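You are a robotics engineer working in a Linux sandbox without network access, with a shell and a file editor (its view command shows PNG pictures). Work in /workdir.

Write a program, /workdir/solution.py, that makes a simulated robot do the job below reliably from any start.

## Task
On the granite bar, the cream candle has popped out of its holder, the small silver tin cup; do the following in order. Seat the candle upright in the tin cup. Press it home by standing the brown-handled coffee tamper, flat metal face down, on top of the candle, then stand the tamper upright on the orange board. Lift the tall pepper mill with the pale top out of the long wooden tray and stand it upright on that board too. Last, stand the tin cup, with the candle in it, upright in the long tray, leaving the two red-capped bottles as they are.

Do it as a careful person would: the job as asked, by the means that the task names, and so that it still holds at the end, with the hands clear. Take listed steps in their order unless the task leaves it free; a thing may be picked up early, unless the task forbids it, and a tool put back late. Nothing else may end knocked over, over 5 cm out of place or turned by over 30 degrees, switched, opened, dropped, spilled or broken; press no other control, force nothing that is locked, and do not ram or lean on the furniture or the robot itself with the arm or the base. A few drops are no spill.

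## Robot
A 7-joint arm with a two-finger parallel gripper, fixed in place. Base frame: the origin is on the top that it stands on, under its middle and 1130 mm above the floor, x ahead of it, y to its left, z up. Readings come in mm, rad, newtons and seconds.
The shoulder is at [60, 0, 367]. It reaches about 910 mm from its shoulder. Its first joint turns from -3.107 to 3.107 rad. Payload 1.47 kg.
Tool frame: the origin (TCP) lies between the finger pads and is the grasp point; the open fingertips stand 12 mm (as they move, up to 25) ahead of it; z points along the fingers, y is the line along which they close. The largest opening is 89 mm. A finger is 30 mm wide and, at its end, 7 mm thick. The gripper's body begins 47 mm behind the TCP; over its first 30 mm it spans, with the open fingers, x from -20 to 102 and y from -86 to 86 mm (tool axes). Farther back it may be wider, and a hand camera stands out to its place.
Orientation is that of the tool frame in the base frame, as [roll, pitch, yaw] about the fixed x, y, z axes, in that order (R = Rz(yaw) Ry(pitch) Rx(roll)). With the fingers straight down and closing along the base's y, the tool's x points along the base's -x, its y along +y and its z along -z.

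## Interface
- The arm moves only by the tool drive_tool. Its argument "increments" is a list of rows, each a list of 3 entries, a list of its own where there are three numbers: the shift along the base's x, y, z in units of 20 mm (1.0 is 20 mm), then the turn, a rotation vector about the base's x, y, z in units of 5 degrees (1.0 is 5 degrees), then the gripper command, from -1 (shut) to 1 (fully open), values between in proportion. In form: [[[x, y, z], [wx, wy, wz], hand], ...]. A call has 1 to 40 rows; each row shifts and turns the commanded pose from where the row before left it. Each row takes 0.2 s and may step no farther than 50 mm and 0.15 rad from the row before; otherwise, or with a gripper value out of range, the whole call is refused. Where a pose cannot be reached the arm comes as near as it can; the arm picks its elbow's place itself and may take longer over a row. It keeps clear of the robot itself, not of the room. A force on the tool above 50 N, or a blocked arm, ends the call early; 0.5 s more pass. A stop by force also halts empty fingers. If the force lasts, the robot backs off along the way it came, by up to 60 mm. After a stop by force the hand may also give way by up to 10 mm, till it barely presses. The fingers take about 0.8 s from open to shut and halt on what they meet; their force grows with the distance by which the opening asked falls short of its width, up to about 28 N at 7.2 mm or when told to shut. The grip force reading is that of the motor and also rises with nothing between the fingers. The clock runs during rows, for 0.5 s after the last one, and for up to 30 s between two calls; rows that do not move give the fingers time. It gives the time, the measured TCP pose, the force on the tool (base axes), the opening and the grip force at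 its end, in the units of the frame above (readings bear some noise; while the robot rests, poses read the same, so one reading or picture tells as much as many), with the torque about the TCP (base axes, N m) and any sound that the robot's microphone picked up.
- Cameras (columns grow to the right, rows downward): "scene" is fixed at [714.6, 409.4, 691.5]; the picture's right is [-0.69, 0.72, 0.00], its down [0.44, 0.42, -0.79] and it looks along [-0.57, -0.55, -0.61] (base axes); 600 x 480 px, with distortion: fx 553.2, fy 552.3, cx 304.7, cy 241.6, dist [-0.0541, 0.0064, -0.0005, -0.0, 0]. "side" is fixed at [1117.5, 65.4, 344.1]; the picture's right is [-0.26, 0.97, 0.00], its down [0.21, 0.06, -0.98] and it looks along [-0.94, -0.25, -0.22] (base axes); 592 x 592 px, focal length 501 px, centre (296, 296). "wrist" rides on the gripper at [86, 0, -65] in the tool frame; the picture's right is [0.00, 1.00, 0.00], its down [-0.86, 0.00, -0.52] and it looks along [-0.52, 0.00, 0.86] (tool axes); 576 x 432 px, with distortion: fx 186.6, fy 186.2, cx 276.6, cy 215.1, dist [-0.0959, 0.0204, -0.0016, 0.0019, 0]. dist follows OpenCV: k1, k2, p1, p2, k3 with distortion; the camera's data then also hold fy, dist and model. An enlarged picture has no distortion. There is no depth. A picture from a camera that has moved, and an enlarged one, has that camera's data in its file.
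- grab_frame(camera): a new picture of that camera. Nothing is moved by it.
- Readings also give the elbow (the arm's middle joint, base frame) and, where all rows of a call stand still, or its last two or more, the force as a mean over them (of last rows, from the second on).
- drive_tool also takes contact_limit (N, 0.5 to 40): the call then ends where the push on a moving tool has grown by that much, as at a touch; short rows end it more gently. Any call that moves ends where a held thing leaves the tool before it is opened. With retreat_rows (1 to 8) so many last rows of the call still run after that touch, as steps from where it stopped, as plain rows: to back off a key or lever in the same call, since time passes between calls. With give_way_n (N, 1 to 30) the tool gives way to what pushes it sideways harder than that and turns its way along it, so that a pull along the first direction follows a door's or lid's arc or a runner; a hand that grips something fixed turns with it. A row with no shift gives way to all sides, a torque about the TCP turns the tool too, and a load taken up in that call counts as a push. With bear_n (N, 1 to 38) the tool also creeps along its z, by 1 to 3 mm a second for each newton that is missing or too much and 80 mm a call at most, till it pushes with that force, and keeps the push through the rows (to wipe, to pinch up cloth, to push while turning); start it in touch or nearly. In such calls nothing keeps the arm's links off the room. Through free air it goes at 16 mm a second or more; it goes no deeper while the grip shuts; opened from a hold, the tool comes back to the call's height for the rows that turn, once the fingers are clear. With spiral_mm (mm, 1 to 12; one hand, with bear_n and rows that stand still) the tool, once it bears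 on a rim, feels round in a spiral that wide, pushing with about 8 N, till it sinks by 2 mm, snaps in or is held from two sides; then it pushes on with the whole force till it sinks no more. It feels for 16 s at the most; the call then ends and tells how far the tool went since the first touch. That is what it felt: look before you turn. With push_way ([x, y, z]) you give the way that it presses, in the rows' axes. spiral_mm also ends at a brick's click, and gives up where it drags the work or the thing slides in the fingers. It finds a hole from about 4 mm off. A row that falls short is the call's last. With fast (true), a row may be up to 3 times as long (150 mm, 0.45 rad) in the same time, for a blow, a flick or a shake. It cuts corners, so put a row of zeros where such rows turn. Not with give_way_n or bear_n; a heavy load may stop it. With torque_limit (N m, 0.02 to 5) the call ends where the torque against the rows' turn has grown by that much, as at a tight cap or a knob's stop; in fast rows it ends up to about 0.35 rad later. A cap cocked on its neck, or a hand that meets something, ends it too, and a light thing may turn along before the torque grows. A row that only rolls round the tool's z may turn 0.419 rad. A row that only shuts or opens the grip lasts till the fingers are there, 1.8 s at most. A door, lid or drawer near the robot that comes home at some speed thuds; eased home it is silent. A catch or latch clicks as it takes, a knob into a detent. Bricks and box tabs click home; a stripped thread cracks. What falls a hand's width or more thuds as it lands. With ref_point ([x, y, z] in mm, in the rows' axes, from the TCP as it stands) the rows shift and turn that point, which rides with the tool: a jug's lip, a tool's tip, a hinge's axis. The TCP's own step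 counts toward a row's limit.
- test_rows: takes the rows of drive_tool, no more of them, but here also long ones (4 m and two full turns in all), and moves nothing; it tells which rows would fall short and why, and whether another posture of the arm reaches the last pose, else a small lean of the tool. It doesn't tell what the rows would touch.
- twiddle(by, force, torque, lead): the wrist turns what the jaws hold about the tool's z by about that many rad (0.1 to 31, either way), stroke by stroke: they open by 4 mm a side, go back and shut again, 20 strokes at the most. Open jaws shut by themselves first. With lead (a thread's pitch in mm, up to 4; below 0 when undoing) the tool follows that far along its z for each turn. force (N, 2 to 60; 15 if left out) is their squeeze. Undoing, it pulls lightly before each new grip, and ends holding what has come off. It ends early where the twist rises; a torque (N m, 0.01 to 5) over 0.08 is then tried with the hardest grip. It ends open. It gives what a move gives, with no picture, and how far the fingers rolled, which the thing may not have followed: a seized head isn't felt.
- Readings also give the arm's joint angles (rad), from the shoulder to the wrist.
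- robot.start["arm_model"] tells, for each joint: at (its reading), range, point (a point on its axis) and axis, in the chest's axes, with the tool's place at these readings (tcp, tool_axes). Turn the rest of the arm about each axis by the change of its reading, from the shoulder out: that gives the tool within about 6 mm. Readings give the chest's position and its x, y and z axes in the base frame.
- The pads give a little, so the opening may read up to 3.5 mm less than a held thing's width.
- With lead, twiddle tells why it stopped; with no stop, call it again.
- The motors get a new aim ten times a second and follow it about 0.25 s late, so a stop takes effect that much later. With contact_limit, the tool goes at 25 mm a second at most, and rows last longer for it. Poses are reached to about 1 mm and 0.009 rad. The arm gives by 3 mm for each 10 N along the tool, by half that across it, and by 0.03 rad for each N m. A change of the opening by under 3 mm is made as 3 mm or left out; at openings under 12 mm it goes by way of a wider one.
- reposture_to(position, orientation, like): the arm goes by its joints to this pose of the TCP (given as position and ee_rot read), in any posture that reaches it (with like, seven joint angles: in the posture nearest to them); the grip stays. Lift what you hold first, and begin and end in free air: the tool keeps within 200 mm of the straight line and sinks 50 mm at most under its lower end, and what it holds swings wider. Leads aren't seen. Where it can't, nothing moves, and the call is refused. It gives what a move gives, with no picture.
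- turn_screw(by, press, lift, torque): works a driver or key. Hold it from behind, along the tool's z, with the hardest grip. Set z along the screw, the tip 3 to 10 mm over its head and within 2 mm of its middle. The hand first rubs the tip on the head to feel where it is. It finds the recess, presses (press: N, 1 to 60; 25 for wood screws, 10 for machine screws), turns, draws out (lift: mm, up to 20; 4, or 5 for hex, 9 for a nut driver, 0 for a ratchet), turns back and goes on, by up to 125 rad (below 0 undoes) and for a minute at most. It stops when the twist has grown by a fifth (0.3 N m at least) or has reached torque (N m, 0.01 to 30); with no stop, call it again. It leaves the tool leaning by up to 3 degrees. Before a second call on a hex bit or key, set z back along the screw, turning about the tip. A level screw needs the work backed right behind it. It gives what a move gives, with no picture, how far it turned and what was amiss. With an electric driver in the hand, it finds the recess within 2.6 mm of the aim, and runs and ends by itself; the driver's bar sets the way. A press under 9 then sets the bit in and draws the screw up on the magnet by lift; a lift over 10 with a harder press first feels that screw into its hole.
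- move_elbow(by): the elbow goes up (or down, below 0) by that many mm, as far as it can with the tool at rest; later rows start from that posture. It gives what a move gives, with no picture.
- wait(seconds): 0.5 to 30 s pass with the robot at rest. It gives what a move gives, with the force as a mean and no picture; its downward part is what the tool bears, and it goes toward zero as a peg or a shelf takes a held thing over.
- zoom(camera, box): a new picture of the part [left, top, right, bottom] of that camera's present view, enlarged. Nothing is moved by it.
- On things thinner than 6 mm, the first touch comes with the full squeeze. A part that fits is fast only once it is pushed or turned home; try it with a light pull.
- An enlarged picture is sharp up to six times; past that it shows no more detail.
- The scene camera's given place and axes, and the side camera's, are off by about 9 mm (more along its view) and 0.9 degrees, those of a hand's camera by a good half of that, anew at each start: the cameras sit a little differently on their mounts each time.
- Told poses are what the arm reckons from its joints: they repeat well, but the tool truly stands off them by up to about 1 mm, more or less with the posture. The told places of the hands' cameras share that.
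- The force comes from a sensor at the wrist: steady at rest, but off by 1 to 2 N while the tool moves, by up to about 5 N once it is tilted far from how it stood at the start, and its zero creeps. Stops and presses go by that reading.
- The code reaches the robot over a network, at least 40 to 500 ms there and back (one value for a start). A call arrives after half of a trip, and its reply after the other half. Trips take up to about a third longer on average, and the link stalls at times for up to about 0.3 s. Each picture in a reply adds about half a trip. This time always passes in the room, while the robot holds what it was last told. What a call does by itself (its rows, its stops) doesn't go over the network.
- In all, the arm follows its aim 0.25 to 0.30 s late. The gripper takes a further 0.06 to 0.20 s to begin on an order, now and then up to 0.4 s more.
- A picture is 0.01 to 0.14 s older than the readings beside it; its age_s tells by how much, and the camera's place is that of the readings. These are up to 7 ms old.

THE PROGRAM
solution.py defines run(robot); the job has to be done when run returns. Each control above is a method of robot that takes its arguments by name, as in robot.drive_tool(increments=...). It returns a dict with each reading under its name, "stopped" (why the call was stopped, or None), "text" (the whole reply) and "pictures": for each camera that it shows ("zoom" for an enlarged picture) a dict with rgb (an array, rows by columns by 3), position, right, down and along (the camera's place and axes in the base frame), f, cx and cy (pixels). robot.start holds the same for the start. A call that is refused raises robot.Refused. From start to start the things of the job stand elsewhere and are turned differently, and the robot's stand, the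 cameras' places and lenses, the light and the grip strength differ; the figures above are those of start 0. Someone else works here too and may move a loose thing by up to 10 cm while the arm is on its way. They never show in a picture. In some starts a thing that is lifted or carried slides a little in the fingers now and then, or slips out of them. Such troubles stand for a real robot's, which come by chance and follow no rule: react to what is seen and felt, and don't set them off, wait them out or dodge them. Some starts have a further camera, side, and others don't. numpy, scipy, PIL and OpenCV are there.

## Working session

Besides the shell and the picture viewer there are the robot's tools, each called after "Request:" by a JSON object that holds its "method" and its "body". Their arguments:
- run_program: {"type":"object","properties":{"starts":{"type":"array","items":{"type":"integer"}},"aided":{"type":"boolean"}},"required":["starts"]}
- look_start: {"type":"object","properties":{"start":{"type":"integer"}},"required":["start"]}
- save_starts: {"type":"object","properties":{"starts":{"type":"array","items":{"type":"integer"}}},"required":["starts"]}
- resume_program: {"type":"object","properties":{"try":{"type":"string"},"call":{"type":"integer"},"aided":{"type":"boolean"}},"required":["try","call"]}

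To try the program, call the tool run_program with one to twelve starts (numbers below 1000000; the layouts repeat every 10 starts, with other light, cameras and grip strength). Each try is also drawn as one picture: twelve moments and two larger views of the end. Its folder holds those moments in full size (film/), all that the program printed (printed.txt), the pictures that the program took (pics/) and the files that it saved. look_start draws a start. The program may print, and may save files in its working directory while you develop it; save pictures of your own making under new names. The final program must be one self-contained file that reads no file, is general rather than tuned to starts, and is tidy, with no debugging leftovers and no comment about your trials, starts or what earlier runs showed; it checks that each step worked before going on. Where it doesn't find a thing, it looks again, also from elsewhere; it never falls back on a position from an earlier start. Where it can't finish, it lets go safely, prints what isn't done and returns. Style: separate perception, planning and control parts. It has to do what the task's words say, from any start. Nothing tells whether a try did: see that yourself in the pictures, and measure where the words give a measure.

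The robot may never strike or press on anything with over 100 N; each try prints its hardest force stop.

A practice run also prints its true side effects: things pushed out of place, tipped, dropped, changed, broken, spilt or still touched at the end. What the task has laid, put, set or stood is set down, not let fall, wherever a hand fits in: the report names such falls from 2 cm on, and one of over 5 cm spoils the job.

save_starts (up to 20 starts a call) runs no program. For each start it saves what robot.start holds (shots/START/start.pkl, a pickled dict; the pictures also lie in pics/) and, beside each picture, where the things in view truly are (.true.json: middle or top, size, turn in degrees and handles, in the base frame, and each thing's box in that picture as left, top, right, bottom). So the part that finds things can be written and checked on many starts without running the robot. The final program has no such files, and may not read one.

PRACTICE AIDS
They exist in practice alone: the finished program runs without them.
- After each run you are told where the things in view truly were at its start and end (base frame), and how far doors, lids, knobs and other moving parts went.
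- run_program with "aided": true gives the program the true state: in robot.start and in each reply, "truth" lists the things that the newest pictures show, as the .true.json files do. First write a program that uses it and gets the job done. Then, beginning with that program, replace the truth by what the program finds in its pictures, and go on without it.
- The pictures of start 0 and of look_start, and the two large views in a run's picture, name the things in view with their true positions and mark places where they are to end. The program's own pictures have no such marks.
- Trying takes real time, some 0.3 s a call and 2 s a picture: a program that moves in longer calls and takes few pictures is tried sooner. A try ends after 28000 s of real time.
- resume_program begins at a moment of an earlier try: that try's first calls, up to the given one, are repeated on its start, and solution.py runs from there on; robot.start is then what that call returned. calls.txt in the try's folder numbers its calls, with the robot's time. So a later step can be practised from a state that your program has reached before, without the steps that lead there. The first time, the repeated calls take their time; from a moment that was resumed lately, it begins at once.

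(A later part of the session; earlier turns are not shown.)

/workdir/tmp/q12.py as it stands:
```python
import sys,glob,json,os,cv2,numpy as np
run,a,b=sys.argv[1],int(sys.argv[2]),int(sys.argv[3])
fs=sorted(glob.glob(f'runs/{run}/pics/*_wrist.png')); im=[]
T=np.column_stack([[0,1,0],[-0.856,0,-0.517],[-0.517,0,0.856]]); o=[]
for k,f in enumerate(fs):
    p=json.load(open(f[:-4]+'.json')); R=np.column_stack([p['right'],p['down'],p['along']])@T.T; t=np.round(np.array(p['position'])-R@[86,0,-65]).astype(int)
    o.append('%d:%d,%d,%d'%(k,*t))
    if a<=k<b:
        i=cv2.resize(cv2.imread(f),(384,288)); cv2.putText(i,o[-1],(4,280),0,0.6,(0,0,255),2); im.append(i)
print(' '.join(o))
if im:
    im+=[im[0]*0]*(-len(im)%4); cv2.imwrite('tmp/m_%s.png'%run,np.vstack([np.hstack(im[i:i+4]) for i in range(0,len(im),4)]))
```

View /workdir/tmp/ends028.png

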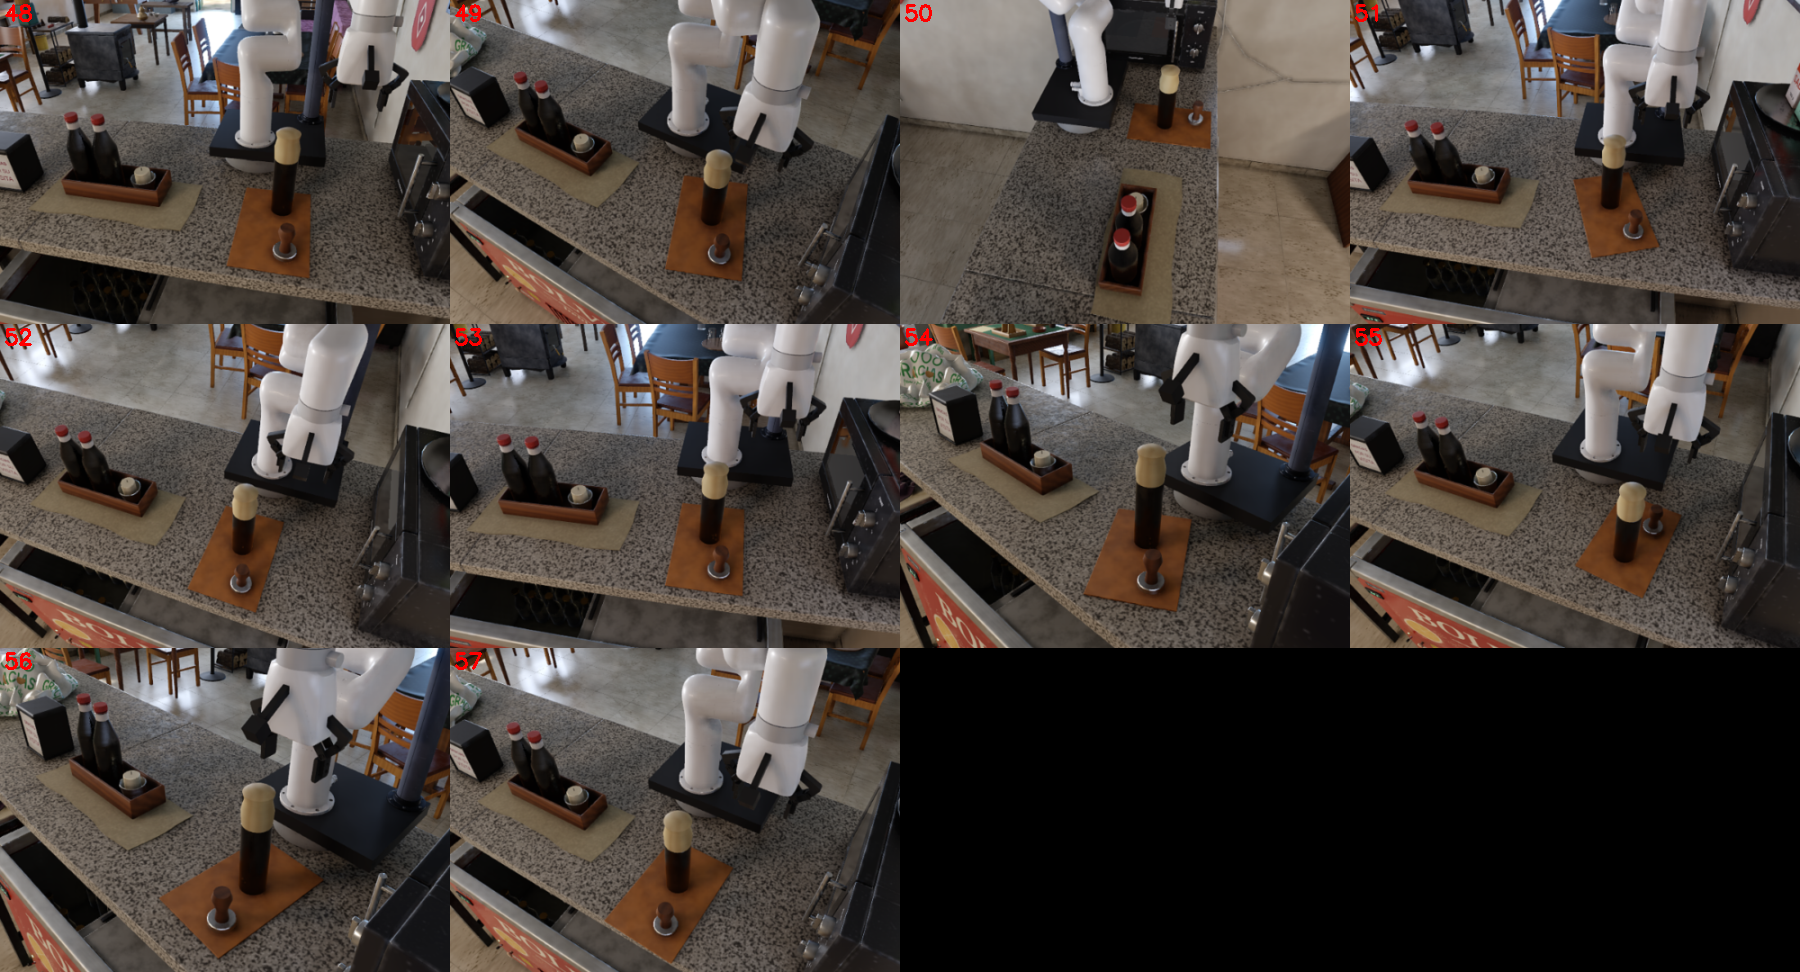

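View /workdir/tmp/m_028_start57.png

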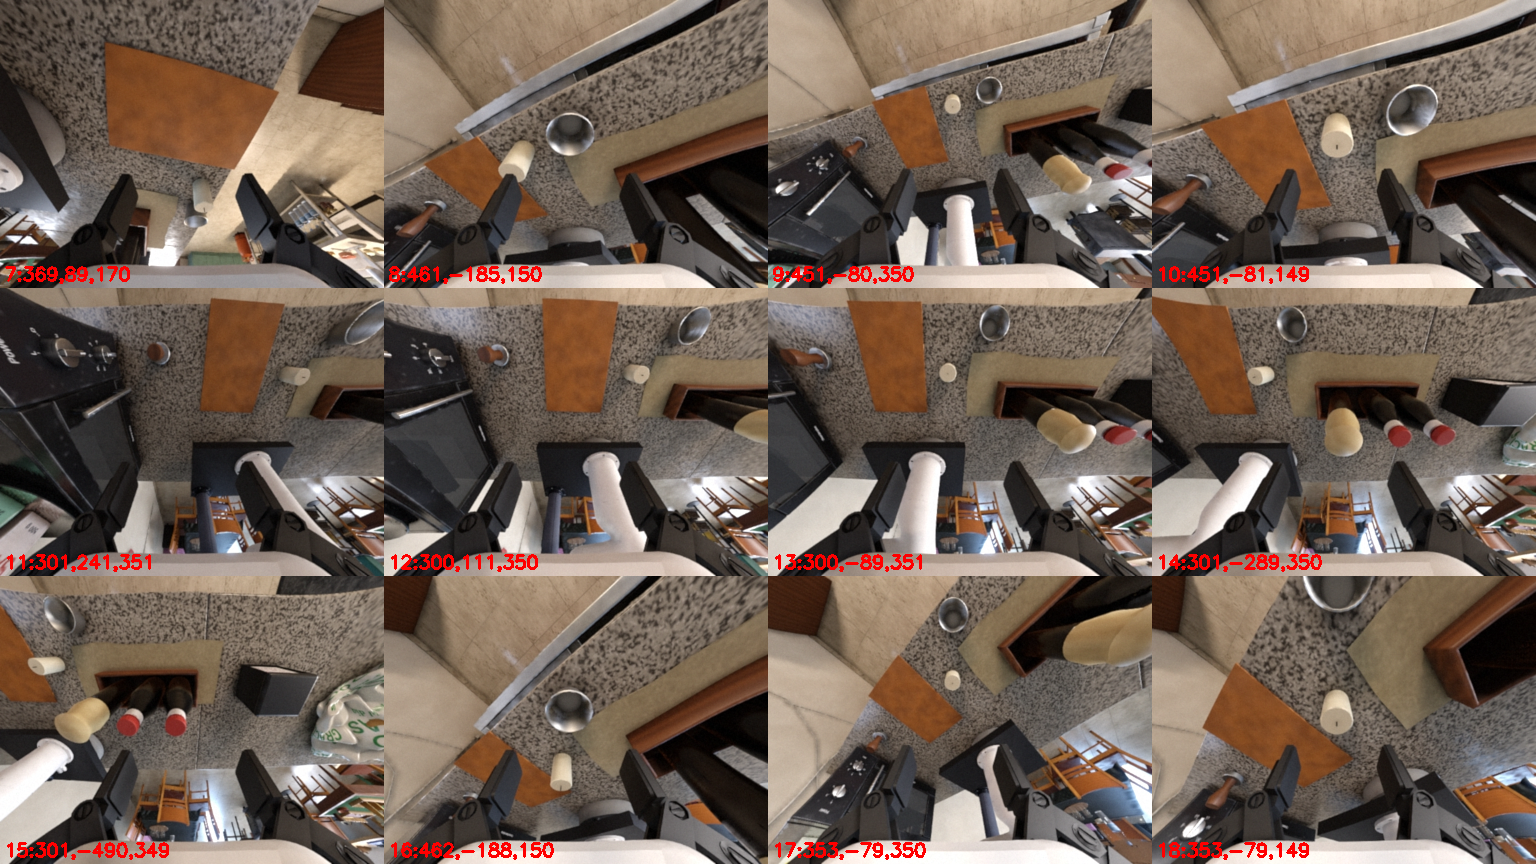

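Request:
{"method": "run_program", "body": {"starts": [58,59,60,61,62,63,64,65,66,67,68,69]}}

```text
start 58: the program ran to its end; ended at 396 s after 208 calls; force stops 0; side effects: none; picture: runs/029_start58/film.png
truly, at the start (base frame, mm): candle middle [436.0, -45.0, 35.0], turned 154.0 degrees; tin cup middle [302.0, -95.0, 25.0], turned -176.0 degrees; tamper middle [390.0, 316.0, 43.0], turned 131.0 degrees; orange board middle [340.0, 90.0, 2.0], turned 90.0 degrees; pepper pot middle [271.0, -300.0, 136.0], turned 90.0 degrees; wooden tray middle [270.0, -380.0, 31.0], turned 90.0 degrees; vinegar bottle middle [271.0, -395.0, 130.0], turned -105.0 degrees; vinegar bottle middle [271.0, -475.0, 130.0], turned -143.0 degrees; straw mat middle [301.0, -368.0, 2.0], its own corners [[403.0, -603.0, 2.0], [401.0, -146.0, 2.0], [204.0, -137.0, 2.0], [206.0, -594.0, 2.0]], 100% lying open
truly, at the end (base frame, mm): candle middle [271.0, -294.0, 51.0], turned 169.0 degrees; tin cup middle [271.0, -294.0, 38.0], turned -161.0 degrees; tamper middle [431.0, 126.0, 47.0], turned 131.0 degrees; orange board middle [340.0, 90.0, 2.0], turned 90.0 degrees; pepper pot middle [270.0, 103.0, 128.0], turned 90.0 degrees; wooden tray middle [270.0, -381.0, 31.0], turned 90.0 degrees; microwave power dial middle [398.0, 421.0, 212.0], turned to 180.0 degrees (shut 0.0, open 180.0); microwave door middle [159.0, 448.0, 154.0], turned to 0.0 degrees (shut 0.0, open 100.0); microwave timer dial middle [398.0, 421.0, 106.0], turned to -0.0 degrees (shut 0.0, open 300.0); tea box middle [365.0, 600.0, 375.0], turned 10.0 degrees; rice packet middle [173.0, 590.0, 384.0], turned 0.0 degrees; dark plate middle [125.0, 590.0, 303.0], turned 90.0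 degrees; salt packet middle [90.0, 590.0, 384.0], turned 0.0 degrees
truly, parts that move: microwave power dial turns from 0 (shut) to 180 (open) degrees: 180 at the start, 180 to 180 on the way, 180 at the end; microwave timer dial turns from 0 (shut) to 300 (open) degrees: -0 at the start, -0 to -0 on the way, -0 at the end; microwave door turns from 0 (shut) to 100 (open) degrees: 0 at the start, 0 to 0 on the way, 0 at the end; bottle cooler right lid slides from 0 (shut) to 470 (open) mm: 0 at the start, 0 to 0 on the way, 0 at the end; bottle cooler left lid slides from 0 (shut) to 470 (open) mm: 460 at the start, 460 to 460 on the way, 460 at the end; microwave turntable turns from 0 (shut) to 90 (open) degrees: 0 at the start, 0 to 0 on the way, 0 at the end
The job is done.

start 59: the program ran to its end; ended at 452 s after 216 calls; force stops 0; side effects: none; picture: runs/029_start59/film.png
truly, at the start (base frame, mm): candle middle [417.0, -36.0, 35.0], turned -32.0 degrees; tin cup middle [273.0, -3.0, 25.0], turned -9.0 degrees; tamper middle [400.0, 431.0, 43.0], turned 30.0 degrees; orange board middle [284.0, 197.0, 2.0], turned 111.0 degrees; pepper pot middle [271.0, -250.0, 136.0], turned 90.0 degrees; wooden tray middle [270.0, -330.0, 31.0], turned 90.0 degrees; microwave power dial middle [398.0, 471.0, 212.0], turned to 180.0 degrees (shut 0.0, open 180.0); microwave timer dial middle [398.0, 471.0, 106.0], turned to -0.0 degrees (shut 0.0, open 300.0); microwave door middle [159.0, 498.0, 154.0], turned to 0.0 degrees (shut 0.0, open 100.0)
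truly, at the end (base frame, mm): candle middle [274.0, -246.0, 51.0], turned -18.0 degrees; tin cup middle [274.0, -246.0, 38.0], turned 5.0 degrees; tamper middle [359.0, 262.0, 47.0], turned 61.0 degrees; orange board middle [284.0, 197.0, 2.0], turned 111.0 degrees; pepper pot middle [263.0, 191.0, 128.0], turned 90.0 degrees; wooden tray middle [270.0, -331.0, 31.0], turned 90.0 degrees; microwave power dial middle [398.0, 471.0, 212.0], turned to 180.0 degrees (shut 0.0, open 180.0); microwave timer dial middle [398.0, 471.0, 106.0], turned to -0.0 degrees (shut 0.0, open 300.0); microwave door middle [159.0, 498.0, 154.0], turned to 0.0 degrees (shut 0.0, open 100.0); tea box middle [365.0, 650.0, 375.0], turned 10.0 degrees; rice packet middle [173.0, 640.0, 384.0], turned 0.0 degrees; dark plate middle [125.0, 640.0, 303.0], turned 90.0 degrees; salt packet middle [90.0, 640.0, 384.0], turned 0.0 degrees
truly, parts that move: microwave power dial turns from 0 (shut) to 180 (open) degrees: 180 at the start, 180 to 180 on the way, 180 at the end; microwave timer dial turns from 0 (shut) to 300 (open) degrees: -0 at the start, -0 to -0 on the way, -0 at the end; microwave door turns from 0 (shut) to 100 (open) degrees: 0 at the start, 0 to 0 on the way, 0 at the end; bottle cooler right lid slides from 0 (shut) to 470 (open) mm: 0 at the start, 0 to 0 on the way, 0 at the end; bottle cooler left lid slides from 0 (shut) to 470 (open) mm: 460 at the start, 460 to 460 on the way, 460 at the end; microwave turntable turns from 0 (shut) to 90 (open) degrees: 0 at the start, 0 to 0 on the way, 0 at the end
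The job is done.

start 60: the program ran to its end; ended at 404 s after 211 calls; force stops 0; side effects: none; picture: runs/029_start60/film.png
truly, at the start (base frame, mm): candle middle [435.0, -144.0, 35.0], turned -54.0 degrees; tin cup middle [219.0, -171.0, 25.0], turned -12.0 degrees; tamper middle [371.0, 135.0, 43.0], turned 56.0 degrees; orange board middle [340.0, -10.0, 2.0], turned 90.0 degrees; pepper pot middle [271.0, -400.0, 136.0], turned 90.0 degrees; wooden tray middle [270.0, -480.0, 31.0], turned 90.0 degrees; microwave power dial middle [398.0, 321.0, 212.0], turned to 180.0 degrees (shut 0.0, open 180.0); microwave timer dial middle [398.0, 321.0, 106.0], turned to -0.0 degrees (shut 0.0, open 300.0); microwave door middle [159.0, 348.0, 154.0], turned to 0.0 degrees (shut 0.0, open 100.0)
truly, at the end (base frame, mm): candle middle [272.0, -395.0, 51.0], turned -24.0 degrees; tin cup middle [272.0, -395.0, 38.0], turned 19.0 degrees; tamper middle [431.0, 25.0, 47.0], turned 55.0 degrees; orange board middle [340.0, -10.0, 2.0], turned 90.0 degrees; pepper pot middle [321.0, -10.0, 128.0], turned 89.0 degrees; wooden tray middle [270.0, -482.0, 31.0], turned 90.0 degrees; microwave power dial middle [398.0, 321.0, 212.0], turned to 180.0 degrees (shut 0.0, open 180.0); microwave timer dial middle [398.0, 321.0, 106.0], turned to -0.0 degrees (shut 0.0, open 300.0); microwave door middle [159.0, 348.0, 154.0], turned to 0.0 degrees (shut 0.0, open 100.0); rice packet middle [173.0, 490.0, 384.0], turned 0.0 degrees; dark plate middle [125.0, 490.0, 303.0], turned 90.0 degrees; salt packet middle [90.0, 490.0, 384.0], turned 0.0 degrees
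truly, parts that move: microwave power dial turns from 0 (shut) to 180 (open) degrees: 180 at the start, 180 to 180 on the way, 180 at the end; microwave timer dial turns from 0 (shut) to 300 (open) degrees: -0 at the start, -0 to -0 on the way, -0 at the end; microwave door turns from 0 (shut) to 100 (open) degrees: 0 at the start, 0 to 0 on the way, 0 at the end; bottle cooler right lid slides from 0 (shut) to 470 (open) mm: 0 at the start, 0 to 0 on the way, 0 at the end; bottle cooler left lid slides from 0 (shut) to 470 (open) mm: 460 at the start, 460 to 460 on the way, 460 at the end; microwave turntable turns from 0 (shut) to 90 (open) degrees: 0 at the start, 0 to 0 on the way, 0 at the end
The job is done.

start 61: the program ran to its end; ended at 431 s after 207 calls; force stops 0; side effects: none; picture: runs/029_start61/film.png
truly, at the start (base frame, mm): candle middle [466.0, -248.0, 35.0], turned 126.0 degrees; tin cup middle [118.0, -263.0, 25.0], turned 137.0 degrees; tamper middle [418.0, 211.0, 43.0], turned 102.0 degrees; orange board middle [294.0, 11.0, 2.0], turned -71.0 degrees; pepper pot middle [271.0, -400.0, 136.0], turned 90.0 degrees; wooden tray middle [270.0, -480.0, 31.0], turned 90.0 degrees; vinegar bottle middle [271.0, -495.0, 130.0], turned -105.0 degrees; vinegar bottle middle [271.0, -575.0, 130.0], turned -143.0 degrees; straw mat middle [301.0, -468.0, 2.0], its own corners [[403.0, -703.0, 2.0], [401.0, -246.0, 2.0], [204.0, -237.0, 2.0], [206.0, -694.0, 2.0]], 100% lying open
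truly, at the end (base frame, mm): candle middle [270.0, -396.0, 51.0], turned -174.0 degrees; tin cup middle [270.0, -396.0, 38.0], turned -163.0 degrees; tamper middle [369.0, 75.0, 47.0], turned 107.0 degrees; orange board middle [294.0, 11.0, 2.0], turned -71.0 degrees; pepper pot middle [266.0, 3.0, 128.0], turned 102.0 degrees; wooden tray middle [270.0, -481.0, 31.0], turned 90.0 degrees; microwave power dial middle [398.0, 321.0, 212.0], turned to 180.0 degrees (shut 0.0, open 180.0); microwave timer dial middle [398.0, 321.0, 106.0], turned to -0.0 degrees (shut 0.0, open 300.0); microwave door middle [159.0, 348.0, 154.0], turned to 0.0 degrees (shut 0.0, open 100.0); rice packet middle [173.0, 490.0, 384.0], turned 0.0 degrees; dark plate middle [125.0, 490.0, 303.0], turned 90.0 degrees; salt packet middle [90.0, 490.0, 384.0], turned 0.0 degrees
truly, parts that move: microwave power dial turns from 0 (shut) to 180 (open) degrees: 180 at the start, 180 to 180 on the way, 180 at the end; microwave timer dial turns from 0 (shut) to 300 (open) degrees: -0 at the start, -0 to -0 on the way, -0 at the end; microwave door turns from 0 (shut) to 100 (open) degrees: 0 at the start, 0 to 0 on the way, 0 at the end; bottle cooler left lid slides from 0 (shut) to 470 (open) mm: 460 at the start, 460 to 460 on the way, 460 at the end; bottle cooler right lid slides from 0 (shut) to 470 (open) mm: 0 at the start, 0 to 0 on the way, 0 at the end; microwave turntable turns from 0 (shut) to 90 (open) degrees: 0 at the start, 0 to 0 on the way, 0 at the end
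The job is done.

start 62: the program ran to its end; ended at 472 s after 220 calls; force stops 0; side effects: none; picture: runs/029_start62/film.png
truly, at the start (base frame, mm): candle middle [442.0, -283.0, 35.0], turned -21.0 degrees; tin cup middle [108.0, -209.0, 25.0], turned 178.0 degrees; tamper middle [377.0, 188.0, 43.0], turned -125.0 degrees; orange board middle [340.0, -10.0, 2.0], turned 90.0 degrees; pepper pot middle [271.0, -400.0, 136.0], turned 90.0 degrees; wooden tray middle [270.0, -480.0, 31.0], turned 90.0 degrees; vinegar bottle middle [271.0, -495.0, 130.0], turned -105.0 degrees; vinegar bottle middle [271.0, -575.0, 130.0], turned -143.0 degrees; straw mat middle [301.0, -468.0, 2.0], its own corners [[403.0, -703.0, 2.0], [401.0, -246.0, 2.0], [204.0, -237.0, 2.0], [206.0, -694.0, 2.0]], 100% lying open
truly, at the end (base frame, mm): candle middle [271.0, -393.0, 52.0], turned 70.0 degrees; tin cup middle [271.0, -393.0, 38.0], turned -91.0 degrees; tamper middle [430.0, 26.0, 47.0], turned -125.0 degrees; orange board middle [340.0, -10.0, 2.0], turned 90.0 degrees; pepper pot middle [316.0, -10.0, 128.0], turned 90.0 degrees; wooden tray middle [270.0, -481.0, 31.0], turned 90.0 degrees; microwave power dial middle [398.0, 321.0, 212.0], turned to 180.0 degrees (shut 0.0, open 180.0); microwave timer dial middle [398.0, 321.0, 106.0], turned to -0.0 degrees (shut 0.0, open 300.0); microwave door middle [159.0, 348.0, 154.0], turned to 0.0 degrees (shut 0.0, open 100.0); rice packet middle [173.0, 490.0, 384.0], turned 0.0 degrees; dark plate middle [125.0, 490.0, 303.0], turned 90.0 degrees; salt packet middle [90.0, 490.0, 384.0], turned 0.0 degrees
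truly, parts that move: microwave power dial turns from 0 (shut) to 180 (open) degrees: 180 at the start, 180 to 180 on the way, 180 at the end; microwave timer dial turns from 0 (shut) to 300 (open) degrees: -0 at the start, -0 to -0 on the way, -0 at the end; microwave door turns from 0 (shut) to 100 (open) degrees: 0 at the start, 0 to 0 on the way, 0 at the end; bottle cooler left lid slides from 0 (shut) to 470 (open) mm: 460 at the start, 460 to 460 on the way, 460 at the end; bottle cooler right lid slides from 0 (shut) to 470 (open) mm: 0 at the start, 0 to 0 on the way, 0 at the end; microwave turntable turns from 0 (shut) to 90 (open) degrees: 0 at the start, 0 to 0 on the way, 0 at the end
The job is done.

start 63: the program ran to its end; ended at 417 s after 222 calls; force stops 0; side effects: none; picture: runs/029_start63/film.png
truly, at the start (base frame, mm): candle middle [391.0, -143.0, 35.0], turned -54.0 degrees; tin cup middle [132.0, -199.0, 25.0], turned 60.0 degrees; tamper middle [371.0, 182.0, 43.0], turned 143.0 degrees; orange board middle [340.0, -10.0, 2.0], turned 90.0 degrees; pepper pot middle [274.0, -374.0, 136.0], turned -93.0 degrees; wooden tray middle [270.0, -480.0, 31.0], turned 90.0 degrees; vinegar bottle middle [270.0, -495.0, 130.0], turned -105.0 degrees; vinegar bottle middle [270.0, -575.0, 130.0], turned -143.0 degrees; straw mat middle [301.0, -468.0, 2.0], its own corners [[403.0, -703.0, 2.0], [401.0, -246.0, 2.0], [204.0, -237.0, 2.0], [206.0, -694.0, 2.0]], 100% lying open
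truly, at the end (base frame, mm): candle middle [269.0, -395.0, 52.0], turned 22.0 degrees; tin cup middle [269.0, -395.0, 38.0], turned 136.0 degrees; tamper middle [430.0, 24.0, 47.0], turned 144.0 degrees; orange board middle [340.0, -10.0, 2.0], turned 90.0 degrees; pepper pot middle [315.0, -9.0, 128.0], turned -93.0 degrees; wooden tray middle [270.0, -481.0, 31.0], turned 90.0 degrees; microwave power dial middle [398.0, 321.0, 212.0], turned to 180.0 degrees (shut 0.0, open 180.0); microwave timer dial middle [398.0, 321.0, 106.0], turned to -0.0 degrees (shut 0.0, open 300.0); microwave door middle [159.0, 348.0, 154.0], turned to 0.0 degrees (shut 0.0, open 100.0); tea box middle [365.0, 500.0, 375.0], turned 10.0 degrees; rice packet middle [173.0, 490.0, 384.0], turned 0.0 degrees; dark plate middle [125.0, 490.0, 303.0], turned 90.0 degrees; salt packet middle [90.0, 490.0, 384.0], turned 0.0 degrees
truly, parts that move: microwave power dial turns from 0 (shut) to 180 (open) degrees: 180 at the start, 180 to 180 on the way, 180 at the end; microwave timer dial turns from 0 (shut) to 300 (open) degrees: -0 at the start, -0 to -0 on the way, -0 at the end; microwave door turns from 0 (shut) to 100 (open) degrees: 0 at the start, 0 to 0 on the way, 0 at the end; bottle cooler right lid slides from 0 (shut) to 470 (open) mm: 0 at the start, 0 to 0 on the way, 0 at the end; bottle cooler left lid slides from 0 (shut) to 470 (open) mm: 460 at the start, 460 to 460 on the way, 460 at the end; microwave turntable turns from 0 (shut) to 90 (open) degrees: 0 at the start, 0 to 0 on the way, 0 at the end
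The job is done.

start 64: the program ran to its end; ended at 546 s after 267 calls; force stops 0; side effects: none; picture: runs/029_start64/film.png
truly, at the start (base frame, mm): candle middle [462.0, -231.0, 35.0], turned -142.0 degrees; tin cup middle [123.0, -215.0, 25.0], turned -8.0 degrees; tamper middle [439.0, 240.0, 43.0], turned 75.0 degrees; orange board middle [310.0, 10.0, 2.0], turned -61.0 degrees; pepper pot middle [271.0, -400.0, 136.0], turned 90.0 degrees; wooden tray middle [270.0, -480.0, 31.0], turned 90.0 degrees; vinegar bottle middle [271.0, -495.0, 130.0], turned -105.0 degrees; straw mat middle [301.0, -468.0, 2.0], its own corners [[403.0, -703.0, 2.0], [401.0, -246.0, 2.0], [204.0, -237.0, 2.0], [206.0, -694.0, 2.0]], 100% lying open
truly, at the end (base frame, mm): candle middle [272.0, -394.0, 51.0], turned -79.0 degrees; tin cup middle [272.0, -394.0, 38.0], turned 56.0 degrees; tamper middle [374.0, 85.0, 47.0], turned 90.0 degrees; orange board middle [310.0, 10.0, 2.0], turned -61.0 degrees; pepper pot middle [275.0, -11.0, 128.0], turned 87.0 degrees; wooden tray middle [271.0, -482.0, 31.0], turned 90.0 degrees; microwave power dial middle [398.0, 321.0, 212.0], turned to 180.0 degrees (shut 0.0, open 180.0); microwave timer dial middle [398.0, 321.0, 106.0], turned to -0.0 degrees (shut 0.0, open 300.0); microwave door middle [159.0, 348.0, 154.0], turned to 0.0 degrees (shut 0.0, open 100.0); tea box middle [365.0, 500.0, 375.0], turned 10.0 degrees; rice packet middle [173.0, 490.0, 384.0], turned 0.0 degrees; dark plate middle [125.0, 490.0, 303.0], turned 90.0 degrees; salt packet middle [90.0, 490.0, 384.0], turned 0.0 degrees
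truly, parts that move: microwave power dial turns from 0 (shut) to 180 (open) degrees: 180 at the start, 180 to 180 on the way, 180 at the end; microwave timer dial turns from 0 (shut) to 300 (open) degrees: -0 at the start, -0 to -0 on the way, -0 at the end; microwave door turns from 0 (shut) to 100 (open) degrees: 0 at the start, 0 to 0 on the way, 0 at the end; bottle cooler right lid slides from 0 (shut) to 470 (open) mm: 0 at the start, 0 to 0 on the way, 0 at the end; bottle cooler left lid slides from 0 (shut) to 470 (open) mm: 460 at the start, 460 to 460 on the way, 460 at the end
Setback: the tamper slid in the fingers
The job is done.

start 65: the program ran to its end; ended at 551 s after 264 calls; force stops 0; side effects: none; picture: runs/029_start65/film.png
truly, at the start (base frame, mm): candle middle [455.0, -35.0, 35.0], turned 132.0 degrees; tin cup middle [347.0, -58.0, 25.0], turned 41.0 degrees; tamper middle [380.0, 380.0, 43.0], turned -55.0 degrees; orange board middle [282.0, 175.0, 2.0], turned 83.0 degrees; pepper pot middle [271.0, -300.0, 136.0], turned 90.0 degrees; wooden tray middle [270.0, -380.0, 31.0], turned 90.0 degrees
truly, at the end (base frame, mm): candle middle [271.0, -294.0, 52.0], turned 131.0 degrees; tin cup middle [271.0, -294.0, 38.0], turned 41.0 degrees; tamper middle [226.0, 220.0, 47.0], turned -4.0 degrees; orange board middle [282.0, 175.0, 2.0], turned 83.0 degrees; pepper pot middle [335.0, 169.0, 128.0], turned 90.0 degrees; wooden tray middle [270.0, -381.0, 31.0], turned 90.0 degrees; microwave power dial middle [398.0, 421.0, 212.0], turned to 180.0 degrees (shut 0.0, open 180.0); microwave timer dial middle [398.0, 421.0, 106.0], turned to -0.0 degrees (shut 0.0, open 300.0); microwave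 door middle [159.0, 448.0, 154.0], turned to 0.0 degrees (shut 0.0, open 100.0); rice packet middle [173.0, 590.0, 384.0], turned 0.0 degrees; dark plate middle [125.0, 590.0, 303.0], turned 90.0 degrees; salt packet middle [90.0, 590.0, 384.0], turned 0.0 degrees
truly, parts that move: microwave power dial turns from 0 (shut) to 180 (open) degrees: 180 at the start, 180 to 180 on the way, 180 at the end; microwave timer dial turns from 0 (shut) to 300 (open) degrees: -0 at the start, -0 to -0 on the way, -0 at the end; microwave door turns from 0 (shut) to 100 (open) degrees: 0 at the start, 0 to 0 on the way, 0 at the end; bottle cooler right lid slides from 0 (shut) to 470 (open) mm: 0 at the start, 0 to 0 on the way, 0 at the end; bottle cooler left lid slides from 0 (shut) to 470 (open) mm: 460 at the start, 460 to 460 on the way, 460 at the end; microwave turntable turns from 0 (shut) to 90 (open) degrees: 0 at the start, 0 to 0 on the way, 0 at the end
Setback: the cup with the candle is not where it was
The job is done.

start 66: the program ran to its end; ended at 413 s after 210 calls; force stops 0; side effects: none; picture: runs/029_start66/film.png
truly, at the start (base frame, mm): candle middle [465.0, -220.0, 35.0], turned 107.0 degrees; tin cup middle [192.0, -146.0, 25.0], turned -100.0 degrees; tamper middle [400.0, 214.0, 43.0], turned -135.0 degrees; orange board middle [300.0, 26.0, 2.0], turned -94.0 degrees; pepper pot middle [271.0, -400.0, 136.0], turned 90.0 degrees; wooden tray middle [270.0, -480.0, 31.0], turned 90.0 degrees; vinegar bottle middle [271.0, -495.0, 130.0], turned -105.0 degrees; straw mat middle [301.0, -468.0, 2.0], its own corners [[403.0, -703.0, 2.0], [401.0, -246.0, 2.0], [204.0, -237.0, 2.0], [206.0, -694.0, 2.0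]], 100% lying open; vinegar bottle middle [271.0, -575.0, 130.0], turned -143.0 degrees
truly, at the end (base frame, mm): candle middle [270.0, -396.0, 51.0], turned -177.0 degrees; tin cup middle [270.0, -396.0, 38.0], turned -25.0 degrees; tamper middle [394.0, 57.0, 47.0], turned -135.0 degrees; orange board middle [300.0, 26.0, 2.0], turned -94.0 degrees; pepper pot middle [276.0, 32.0, 128.0], turned 102.0 degrees; wooden tray middle [271.0, -483.0, 31.0], turned 90.0 degrees; microwave power dial middle [398.0, 321.0, 212.0], turned to 180.0 degrees (shut 0.0, open 180.0); microwave timer dial middle [398.0, 321.0, 106.0], turned to -0.0 degrees (shut 0.0, open 300.0); microwave door middle [159.0, 348.0, 154.0], turned to 0.0 degrees (shut 0.0, open 100.0); tea box middle [365.0, 500.0, 375.0], turned 10.0 degrees; rice packet middle [173.0, 490.0, 384.0], turned 0.0 degrees; dark plate middle [125.0, 490.0, 303.0], turned 90.0 degrees; salt packet middle [90.0, 490.0, 384.0], turned 0.0 degrees
truly, parts that move: microwave power dial turns from 0 (shut) to 180 (open) degrees: 180 at the start, 180 to 180 on the way, 180 at the end; microwave timer dial turns from 0 (shut) to 300 (open) degrees: -0 at the start, -0 to -0 on the way, -0 at the end; microwave door turns from 0 (shut) to 100 (open) degrees: 0 at the start, 0 to 0 on the way, 0 at the end; bottle cooler right lid slides from 0 (shut) to 470 (open) mm: 0 at the start, 0 to 0 on the way, 0 at the end; bottle cooler left lid slides from 0 (shut) to 470 (open) mm: 460 at the start, 460 to 460 on the way, 460 at the end; microwave turntable turns from 0 (shut) to 90 (open) degrees: 0 at the start, 0 to 0 on the way, 0 at the end
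The job is done.

start 67: the program ran to its end; ended at 401 s after 188 calls; force stops 0; side effects: none; picture: runs/029_start67/film.png
truly, at the start (base frame, mm): candle middle [450.0, -80.0, 35.0], turned 90.0 degrees; tin cup middle [461.0, -187.0, 25.0], turned -41.0 degrees; tamper middle [401.0, 313.0, 43.0], turned 59.0 degrees; orange board middle [371.0, 89.0, 2.0], turned -92.0 degrees; pepper pot middle [271.0, -300.0, 136.0], turned 90.0 degrees; wooden tray middle [270.0, -380.0, 31.0], turned 90.0 degrees; microwave power dial middle [399.0, 420.0, 212.0], turned to 180.0 degrees (shut 0.0, open 180.0); microwave timer dial middle [399.0, 420.0, 106.0], turned to -0.0 degrees (shut 0.0, open 300.0); microwave door middle [159.0, 448.0, 154.0], turned to 0.0 degrees (shut 0.0, open 100.0); dark plate middle [125.0, 590.0, 303.0], turned 90.0 degrees
truly, at the end (base frame, mm): candle middle [275.0, -294.0, 51.0], turned 90.0 degrees; tin cup middle [274.0, -294.0, 38.0], turned -41.0 degrees; tamper middle [461.0, 125.0, 47.0], turned 59.0 degrees; orange board middle [371.0, 89.0, 2.0], turned -92.0 degrees; pepper pot middle [346.0, 89.0, 128.0], turned 90.0 degrees; wooden tray middle [270.0, -381.0, 31.0], turned 90.0 degrees; microwave power dial middle [399.0, 420.0, 212.0], turned to 180.0 degrees (shut 0.0, open 180.0); microwave door middle [159.0, 448.0, 154.0], turned to 0.0 degrees (shut 0.0, open 100.0); microwave timer dial middle [399.0, 420.0, 106.0], turned to -0.0 degrees (shut 0.0, open 300.0); rice packet middle [173.0, 590.0, 384.0], turned 0.0 degrees; dark plate middle [125.0, 590.0, 303.0], turned 90.0 degrees; salt packet middle [90.0, 590.0, 384.0], turned 0.0 degrees
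truly, parts that move: microwave power dial turns from 0 (shut) to 180 (open) degrees: 180 at the start, 180 to 180 on the way, 180 at the end; microwave timer dial turns from 0 (shut) to 300 (open) degrees: -0 at the start, -0 to -0 on the way, -0 at the end; microwave door turns from 0 (shut) to 100 (open) degrees: 0 at the start, 0 to 0 on the way, 0 at the end; bottle cooler right lid slides from 0 (shut) to 470 (open) mm: 0 at the start, 0 to 0 on the way, 0 at the end; bottle cooler left lid slides from 0 (shut) to 470 (open) mm: 460 at the start, 460 to 460 on the way, 460 at the end; microwave turntable turns from 0 (shut) to 90 (open) degrees: 0 at the start, 0 to 0 on the way, 0 at the end
The job is done.

start 68: the program ran to its end; ended at 427 s after 210 calls; force stops 0; side effects: none; picture: runs/029_start68/film.png
truly, at the start (base frame, mm): candle middle [436.0, -45.0, 35.0], turned 154.0 degrees; tin cup middle [302.0, -95.0, 25.0], turned -176.0 degrees; tamper middle [390.0, 316.0, 43.0], turned 131.0 degrees; orange board middle [340.0, 90.0, 2.0], turned 90.0 degrees; pepper pot middle [271.0, -300.0, 136.0], turned 90.0 degrees; wooden tray middle [270.0, -380.0, 31.0], turned 90.0 degrees; microwave power dial middle [398.0, 421.0, 212.0], turned to 180.0 degrees (shut 0.0, open 180.0); microwave timer dial middle [398.0, 421.0, 106.0], turned to -0.0 degrees (shut 0.0, open 300.0); tea box middle [365.0, 600.0, 375.0], turned 10.0 degrees; microwave door middle [159.0, 448.0, 154.0], turned to 0.0 degrees (shut 0.0, open 100.0)
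truly, at the end (base frame, mm): candle middle [274.0, -295.0, 51.0], turned 169.0 degrees; tin cup middle [274.0, -295.0, 38.0], turned -161.0 degrees; tamper middle [430.0, 126.0, 47.0], turned 127.0 degrees; orange board middle [340.0, 90.0, 2.0], turned 90.0 degrees; pepper pot middle [270.0, 104.0, 128.0], turned 90.0 degrees; wooden tray middle [270.0, -381.0, 31.0], turned 90.0 degrees; microwave power dial middle [398.0, 421.0, 212.0], turned to 180.0 degrees (shut 0.0, open 180.0); microwave door middle [159.0, 448.0, 154.0], turned to 0.0 degrees (shut 0.0, open 100.0); microwave timer dial middle [398.0, 421.0, 106.0], turned to -0.0 degrees (shut 0.0, open 300.0); tea box middle [365.0, 600.0, 375.0], turned 10.0 degrees; rice packet middle [173.0, 590.0, 384.0], turned 0.0 degrees; dark plate middle [125.0, 590.0, 303.0], turned 90.0 degrees; salt packet middle [90.0, 590.0, 384.0], turned 0.0 degrees
truly, parts that move: microwave power dial turns from 0 (shut) to 180 (open) degrees: 180 at the start, 180 to 180 on the way, 180 at the end; microwave timer dial turns from 0 (shut) to 300 (open) degrees: -0 at the start, -0 to -0 on the way, -0 at the end; microwave door turns from 0 (shut) to 100 (open) degrees: 0 at the start, 0 to 0 on the way, 0 at the end; bottle cooler right lid slides from 0 (shut) to 470 (open) mm: 0 at the start, 0 to 0 on the way, 0 at the end; bottle cooler left lid slides from 0 (shut) to 470 (open) mm: 460 at the start, 460 to 460 on the way, 460 at the end; microwave turntable turns from 0 (shut) to 90 (open) degrees: 0 at the start, 0 to 0 on the way, 0 at the end
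The job is done.

start 69: the program ran to its end; ended at 589 s after 256 calls; force stops 0; side effects: none; picture: runs/029_start69/film.png
truly, at the start (base frame, mm): candle middle [417.0, -36.0, 35.0], turned -32.0 degrees; tin cup middle [273.0, -3.0, 25.0], turned -9.0 degrees; tamper middle [400.0, 431.0, 43.0], turned 30.0 degrees; orange board middle [284.0, 197.0, 2.0], turned 111.0 degrees; pepper pot middle [271.0, -250.0, 136.0], turned 90.0 degrees; wooden tray middle [270.0, -330.0, 31.0], turned 90.0 degrees; microwave power dial middle [398.0, 471.0, 212.0], turned to 180.0 degrees (shut 0.0, open 180.0); microwave timer dial middle [398.0, 471.0, 106.0], turned to -0.0 degrees (shut 0.0, open 300.0); microwave door middle [159.0, 498.0, 154.0], turned to 0.0 degrees (shut 0.0, open 100.0); rice packet middle [173.0, 640.0, 384.0], turned 0.0 degrees; dark plate middle [125.0, 640.0, 303.0], turned 90.0 degrees; salt packet middle [90.0, 640.0, 384.0], turned 0.0 degrees
truly, at the end (base frame, mm): candle middle [273.0, -245.0, 51.0], turned -20.0 degrees; tin cup middle [273.0, -245.0, 38.0], turned 4.0 degrees; tamper middle [357.0, 263.0, 47.0], turned 61.0 degrees; orange board middle [284.0, 197.0, 2.0], turned 111.0 degrees; pepper pot middle [264.0, 193.0, 128.0], turned 87.0 degrees; wooden tray middle [270.0, -332.0, 31.0], turned 90.0 degrees; microwave power dial middle [398.0, 471.0, 212.0], turned to 180.0 degrees (shut 0.0, open 180.0); microwave timer dial middle [398.0, 471.0, 106.0], turned to -0.0 degrees (shut 0.0, open 300.0); microwave door middle [159.0, 498.0, 154.0], turned to 0.0 degrees (shut 0.0, open 100.0); rice packet middle [173.0, 640.0, 384.0], turned 0.0 degrees; dark plate middle [125.0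, 640.0, 303.0], turned 90.0 degrees; salt packet middle [90.0, 640.0, 384.0], turned 0.0 degrees
truly, parts that move: microwave power dial turns from 0 (shut) to 180 (open) degrees: 180 at the start, 180 to 180 on the way, 180 at the end; microwave timer dial turns from 0 (shut) to 300 (open) degrees: -0 at the start, -0 to -0 on the way, -0 at the end; microwave door turns from 0 (shut) to 100 (open) degrees: 0 at the start, 0 to 0 on the way, 0 at the end; bottle cooler right lid slides from 0 (shut) to 470 (open) mm: 0 at the start, 0 to 0 on the way, 0 at the end; bottle cooler left lid slides from 0 (shut) to 470 (open) mm: 460 at the start, 460 to 460 on the way, 460 at the end; microwave turntable turns from 0 (shut) to 90 (open) degrees: 0 at the start, 0 to 0 on the way, 0 at the end
Setback: the cup with the candle slid in the fingers
The job is done.
```

```bash
cd /workdir && cmp solution.py runs/029_start69/solution.py && cmp solution.py runs/028_start48/solution.py && echo same-as-tested; grep -c "dlog\|DEV\|pickle\|truth" solution.py; grep -n "open(" solution.py; grep -n "print(" solution.py; grep -h -i "setback\|not done" runs/028_*/printed.txt runs/029_*/printed.txt
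python3 - <<'E'
import cv2,glob,numpy as np
im=[]
for s in range(58,70):
    f=sorted(glob.glob(f'runs/029_start{s}/film/*.png'))[-1]
    i=cv2.imread(f)[20:380,70:570]; i=cv2.resize(i,(450,324)); cv2.putText(i,str(s),(4,20),0,0.7,(0,0,255),2); im.append(i)
cv2.imwrite('tmp/ends029.png',np.vstack([np.hstack(im[i:i+4]) for i in range(0,12,4)]))
E
python3 tmp/q12.py 028_start53 0 0; echo; python3 tmp/q12.py 029_start65 0 0
```

```text
same-as-tested
0
1652:                    print("The job is done.")
1658:                print(f"Setback: {setback}")
1665:        print("Not done: " + "; ".join(left))
Setback: the tamper is not where it was
Setback: the fingers did not shut on the candle
Setback: the tamper slid in the fingers
Setback: the cup with the candle is not where it was
Setback: the cup with the candle slid in the fingers
0:453,88,282 1:301,-289,351 2:301,-89,350 3:300,112,350 4:301,-489,350 5:339,-10,170 6:337,-8,170 7:130,-199,220 8:417,-189,349 9:404,-167,143 10:391,-143,72 11:392,-144,89 12:330,-158,88 13:206,-187,90 14:206,-187,97 15:197,-189,97 16:196,-189,144 17:134,-201,144 18:148,-225,171 19:133,-200,219 20:395,138,350 21:382,160,139 22:301,111,351 23:300,-89,350 24:301,-289,350 25:300,-489,350 26:132,-203,220 27:349,132,350 28:324,138,137 29:301,146,66 30:300,146,82 31:300,10,82 32:276,-86,83 33:212,-155,85 34:212,-155,101 35:206,-159,101 36:207,-158,127 37:199,-163,127 38:200,-162,178 39:134,-199,177 40:149,-228,221 41:134,-202,142 42:134,-203,163 43:199,-170,163 44:199,-169,111 45:206,-166,111 46:206,-166,86 47:278,-118,84 48:327,-64,83 49:429,25,83 50:444,1,152 51:134,-201,220 52:274,-373,372 53:274,-374,298 54:274,-373,224 55:274,-373,291 56:287,-289,291 57:287,-290,227 58:311,-129,228 59:315,-57,227 60:314,-10,227 61:314,-10,301 62:168,-235,350 63:149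,-218,114 64:132,-199,43 65:132,-199,59 66:151,-291,60 67:166,-368,59 68:165,-368,124 69:269,-394,124 70:294,-379,135 71:300,-489,350 72:301,-289,349 73:300,-89,350 74:301,111,350

0:461,-18,299 1:301,-290,350 2:302,-89,350 3:300,111,350 4:301,222,350 5:301,-489,350 6:283,174,170 7:280,174,169 8:345,-56,151 9:457,-35,350 10:456,-35,148 11:456,-34,73 12:456,-35,89 13:416,-44,89 14:416,-44,144 15:349,-58,145 16:347,-58,176 17:348,-58,149 18:405,291,349 19:393,337,124 20:380,384,68 21:384,368,84 22:392,327,83 23:387,197,84 24:365,38,84 25:365,38,91 26:363,29,92 27:363,29,92 28:363,29,91 29:387,37,91 30:388,36,84 31:420,28,84 32:301,221,350 33:301,111,350 34:302,-89,350 35:301,-289,350 36:301,-489,350 37:348,-60,150 38:424,28,350 39:424,28,141 40:425,28,66 41:425,27,81 42:409,-8,81 43:409,-9,176 44:349,-58,178 45:350,-58,213 46:349,-57,141 47:348,-56,162 48:364,14,162 49:364,14,111 50:367,22,111 51:366,21,85 52:346,137,83 53:262,230,83 54:226,220,83 55:225,221,156 56:348,-57,150 57:272,-300,372 58:272,-299,298 59:271,-299,223 60:271,-298,289 61:368,-247,289 62:368,-248,225 63:463,-169,225 64:459,-37,225 65:411,74,226 66:336,171,226 67:336,170,299 68:370,-44,350 69:358,-51,118 70:347,-58,43 71:347,-58,59 72:278,-173,64 73:278,-172,95 74:277,-181,96 75:276,-181,123 76:270,-293,124 77:282,-286,139 78:301,-489,349 79:300,-289,349 80:301,-88,351 81:301,111,351 82:301,222,350
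```

View /workdir/tmp/ends029.png

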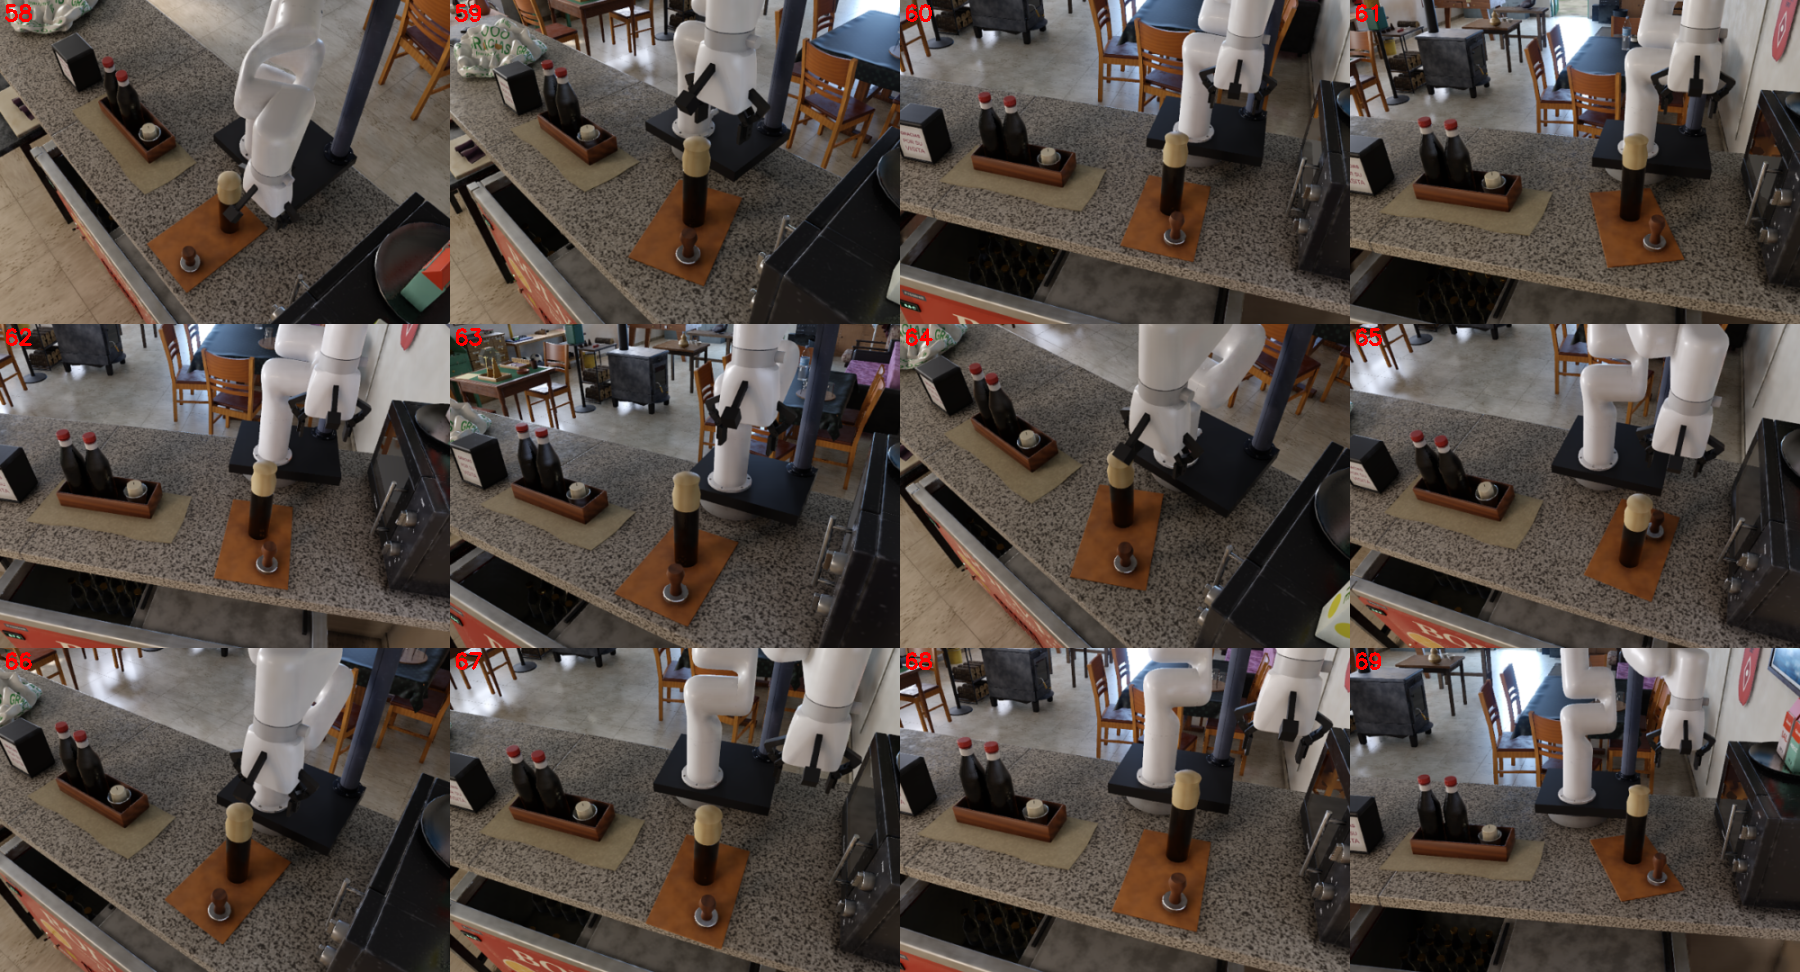

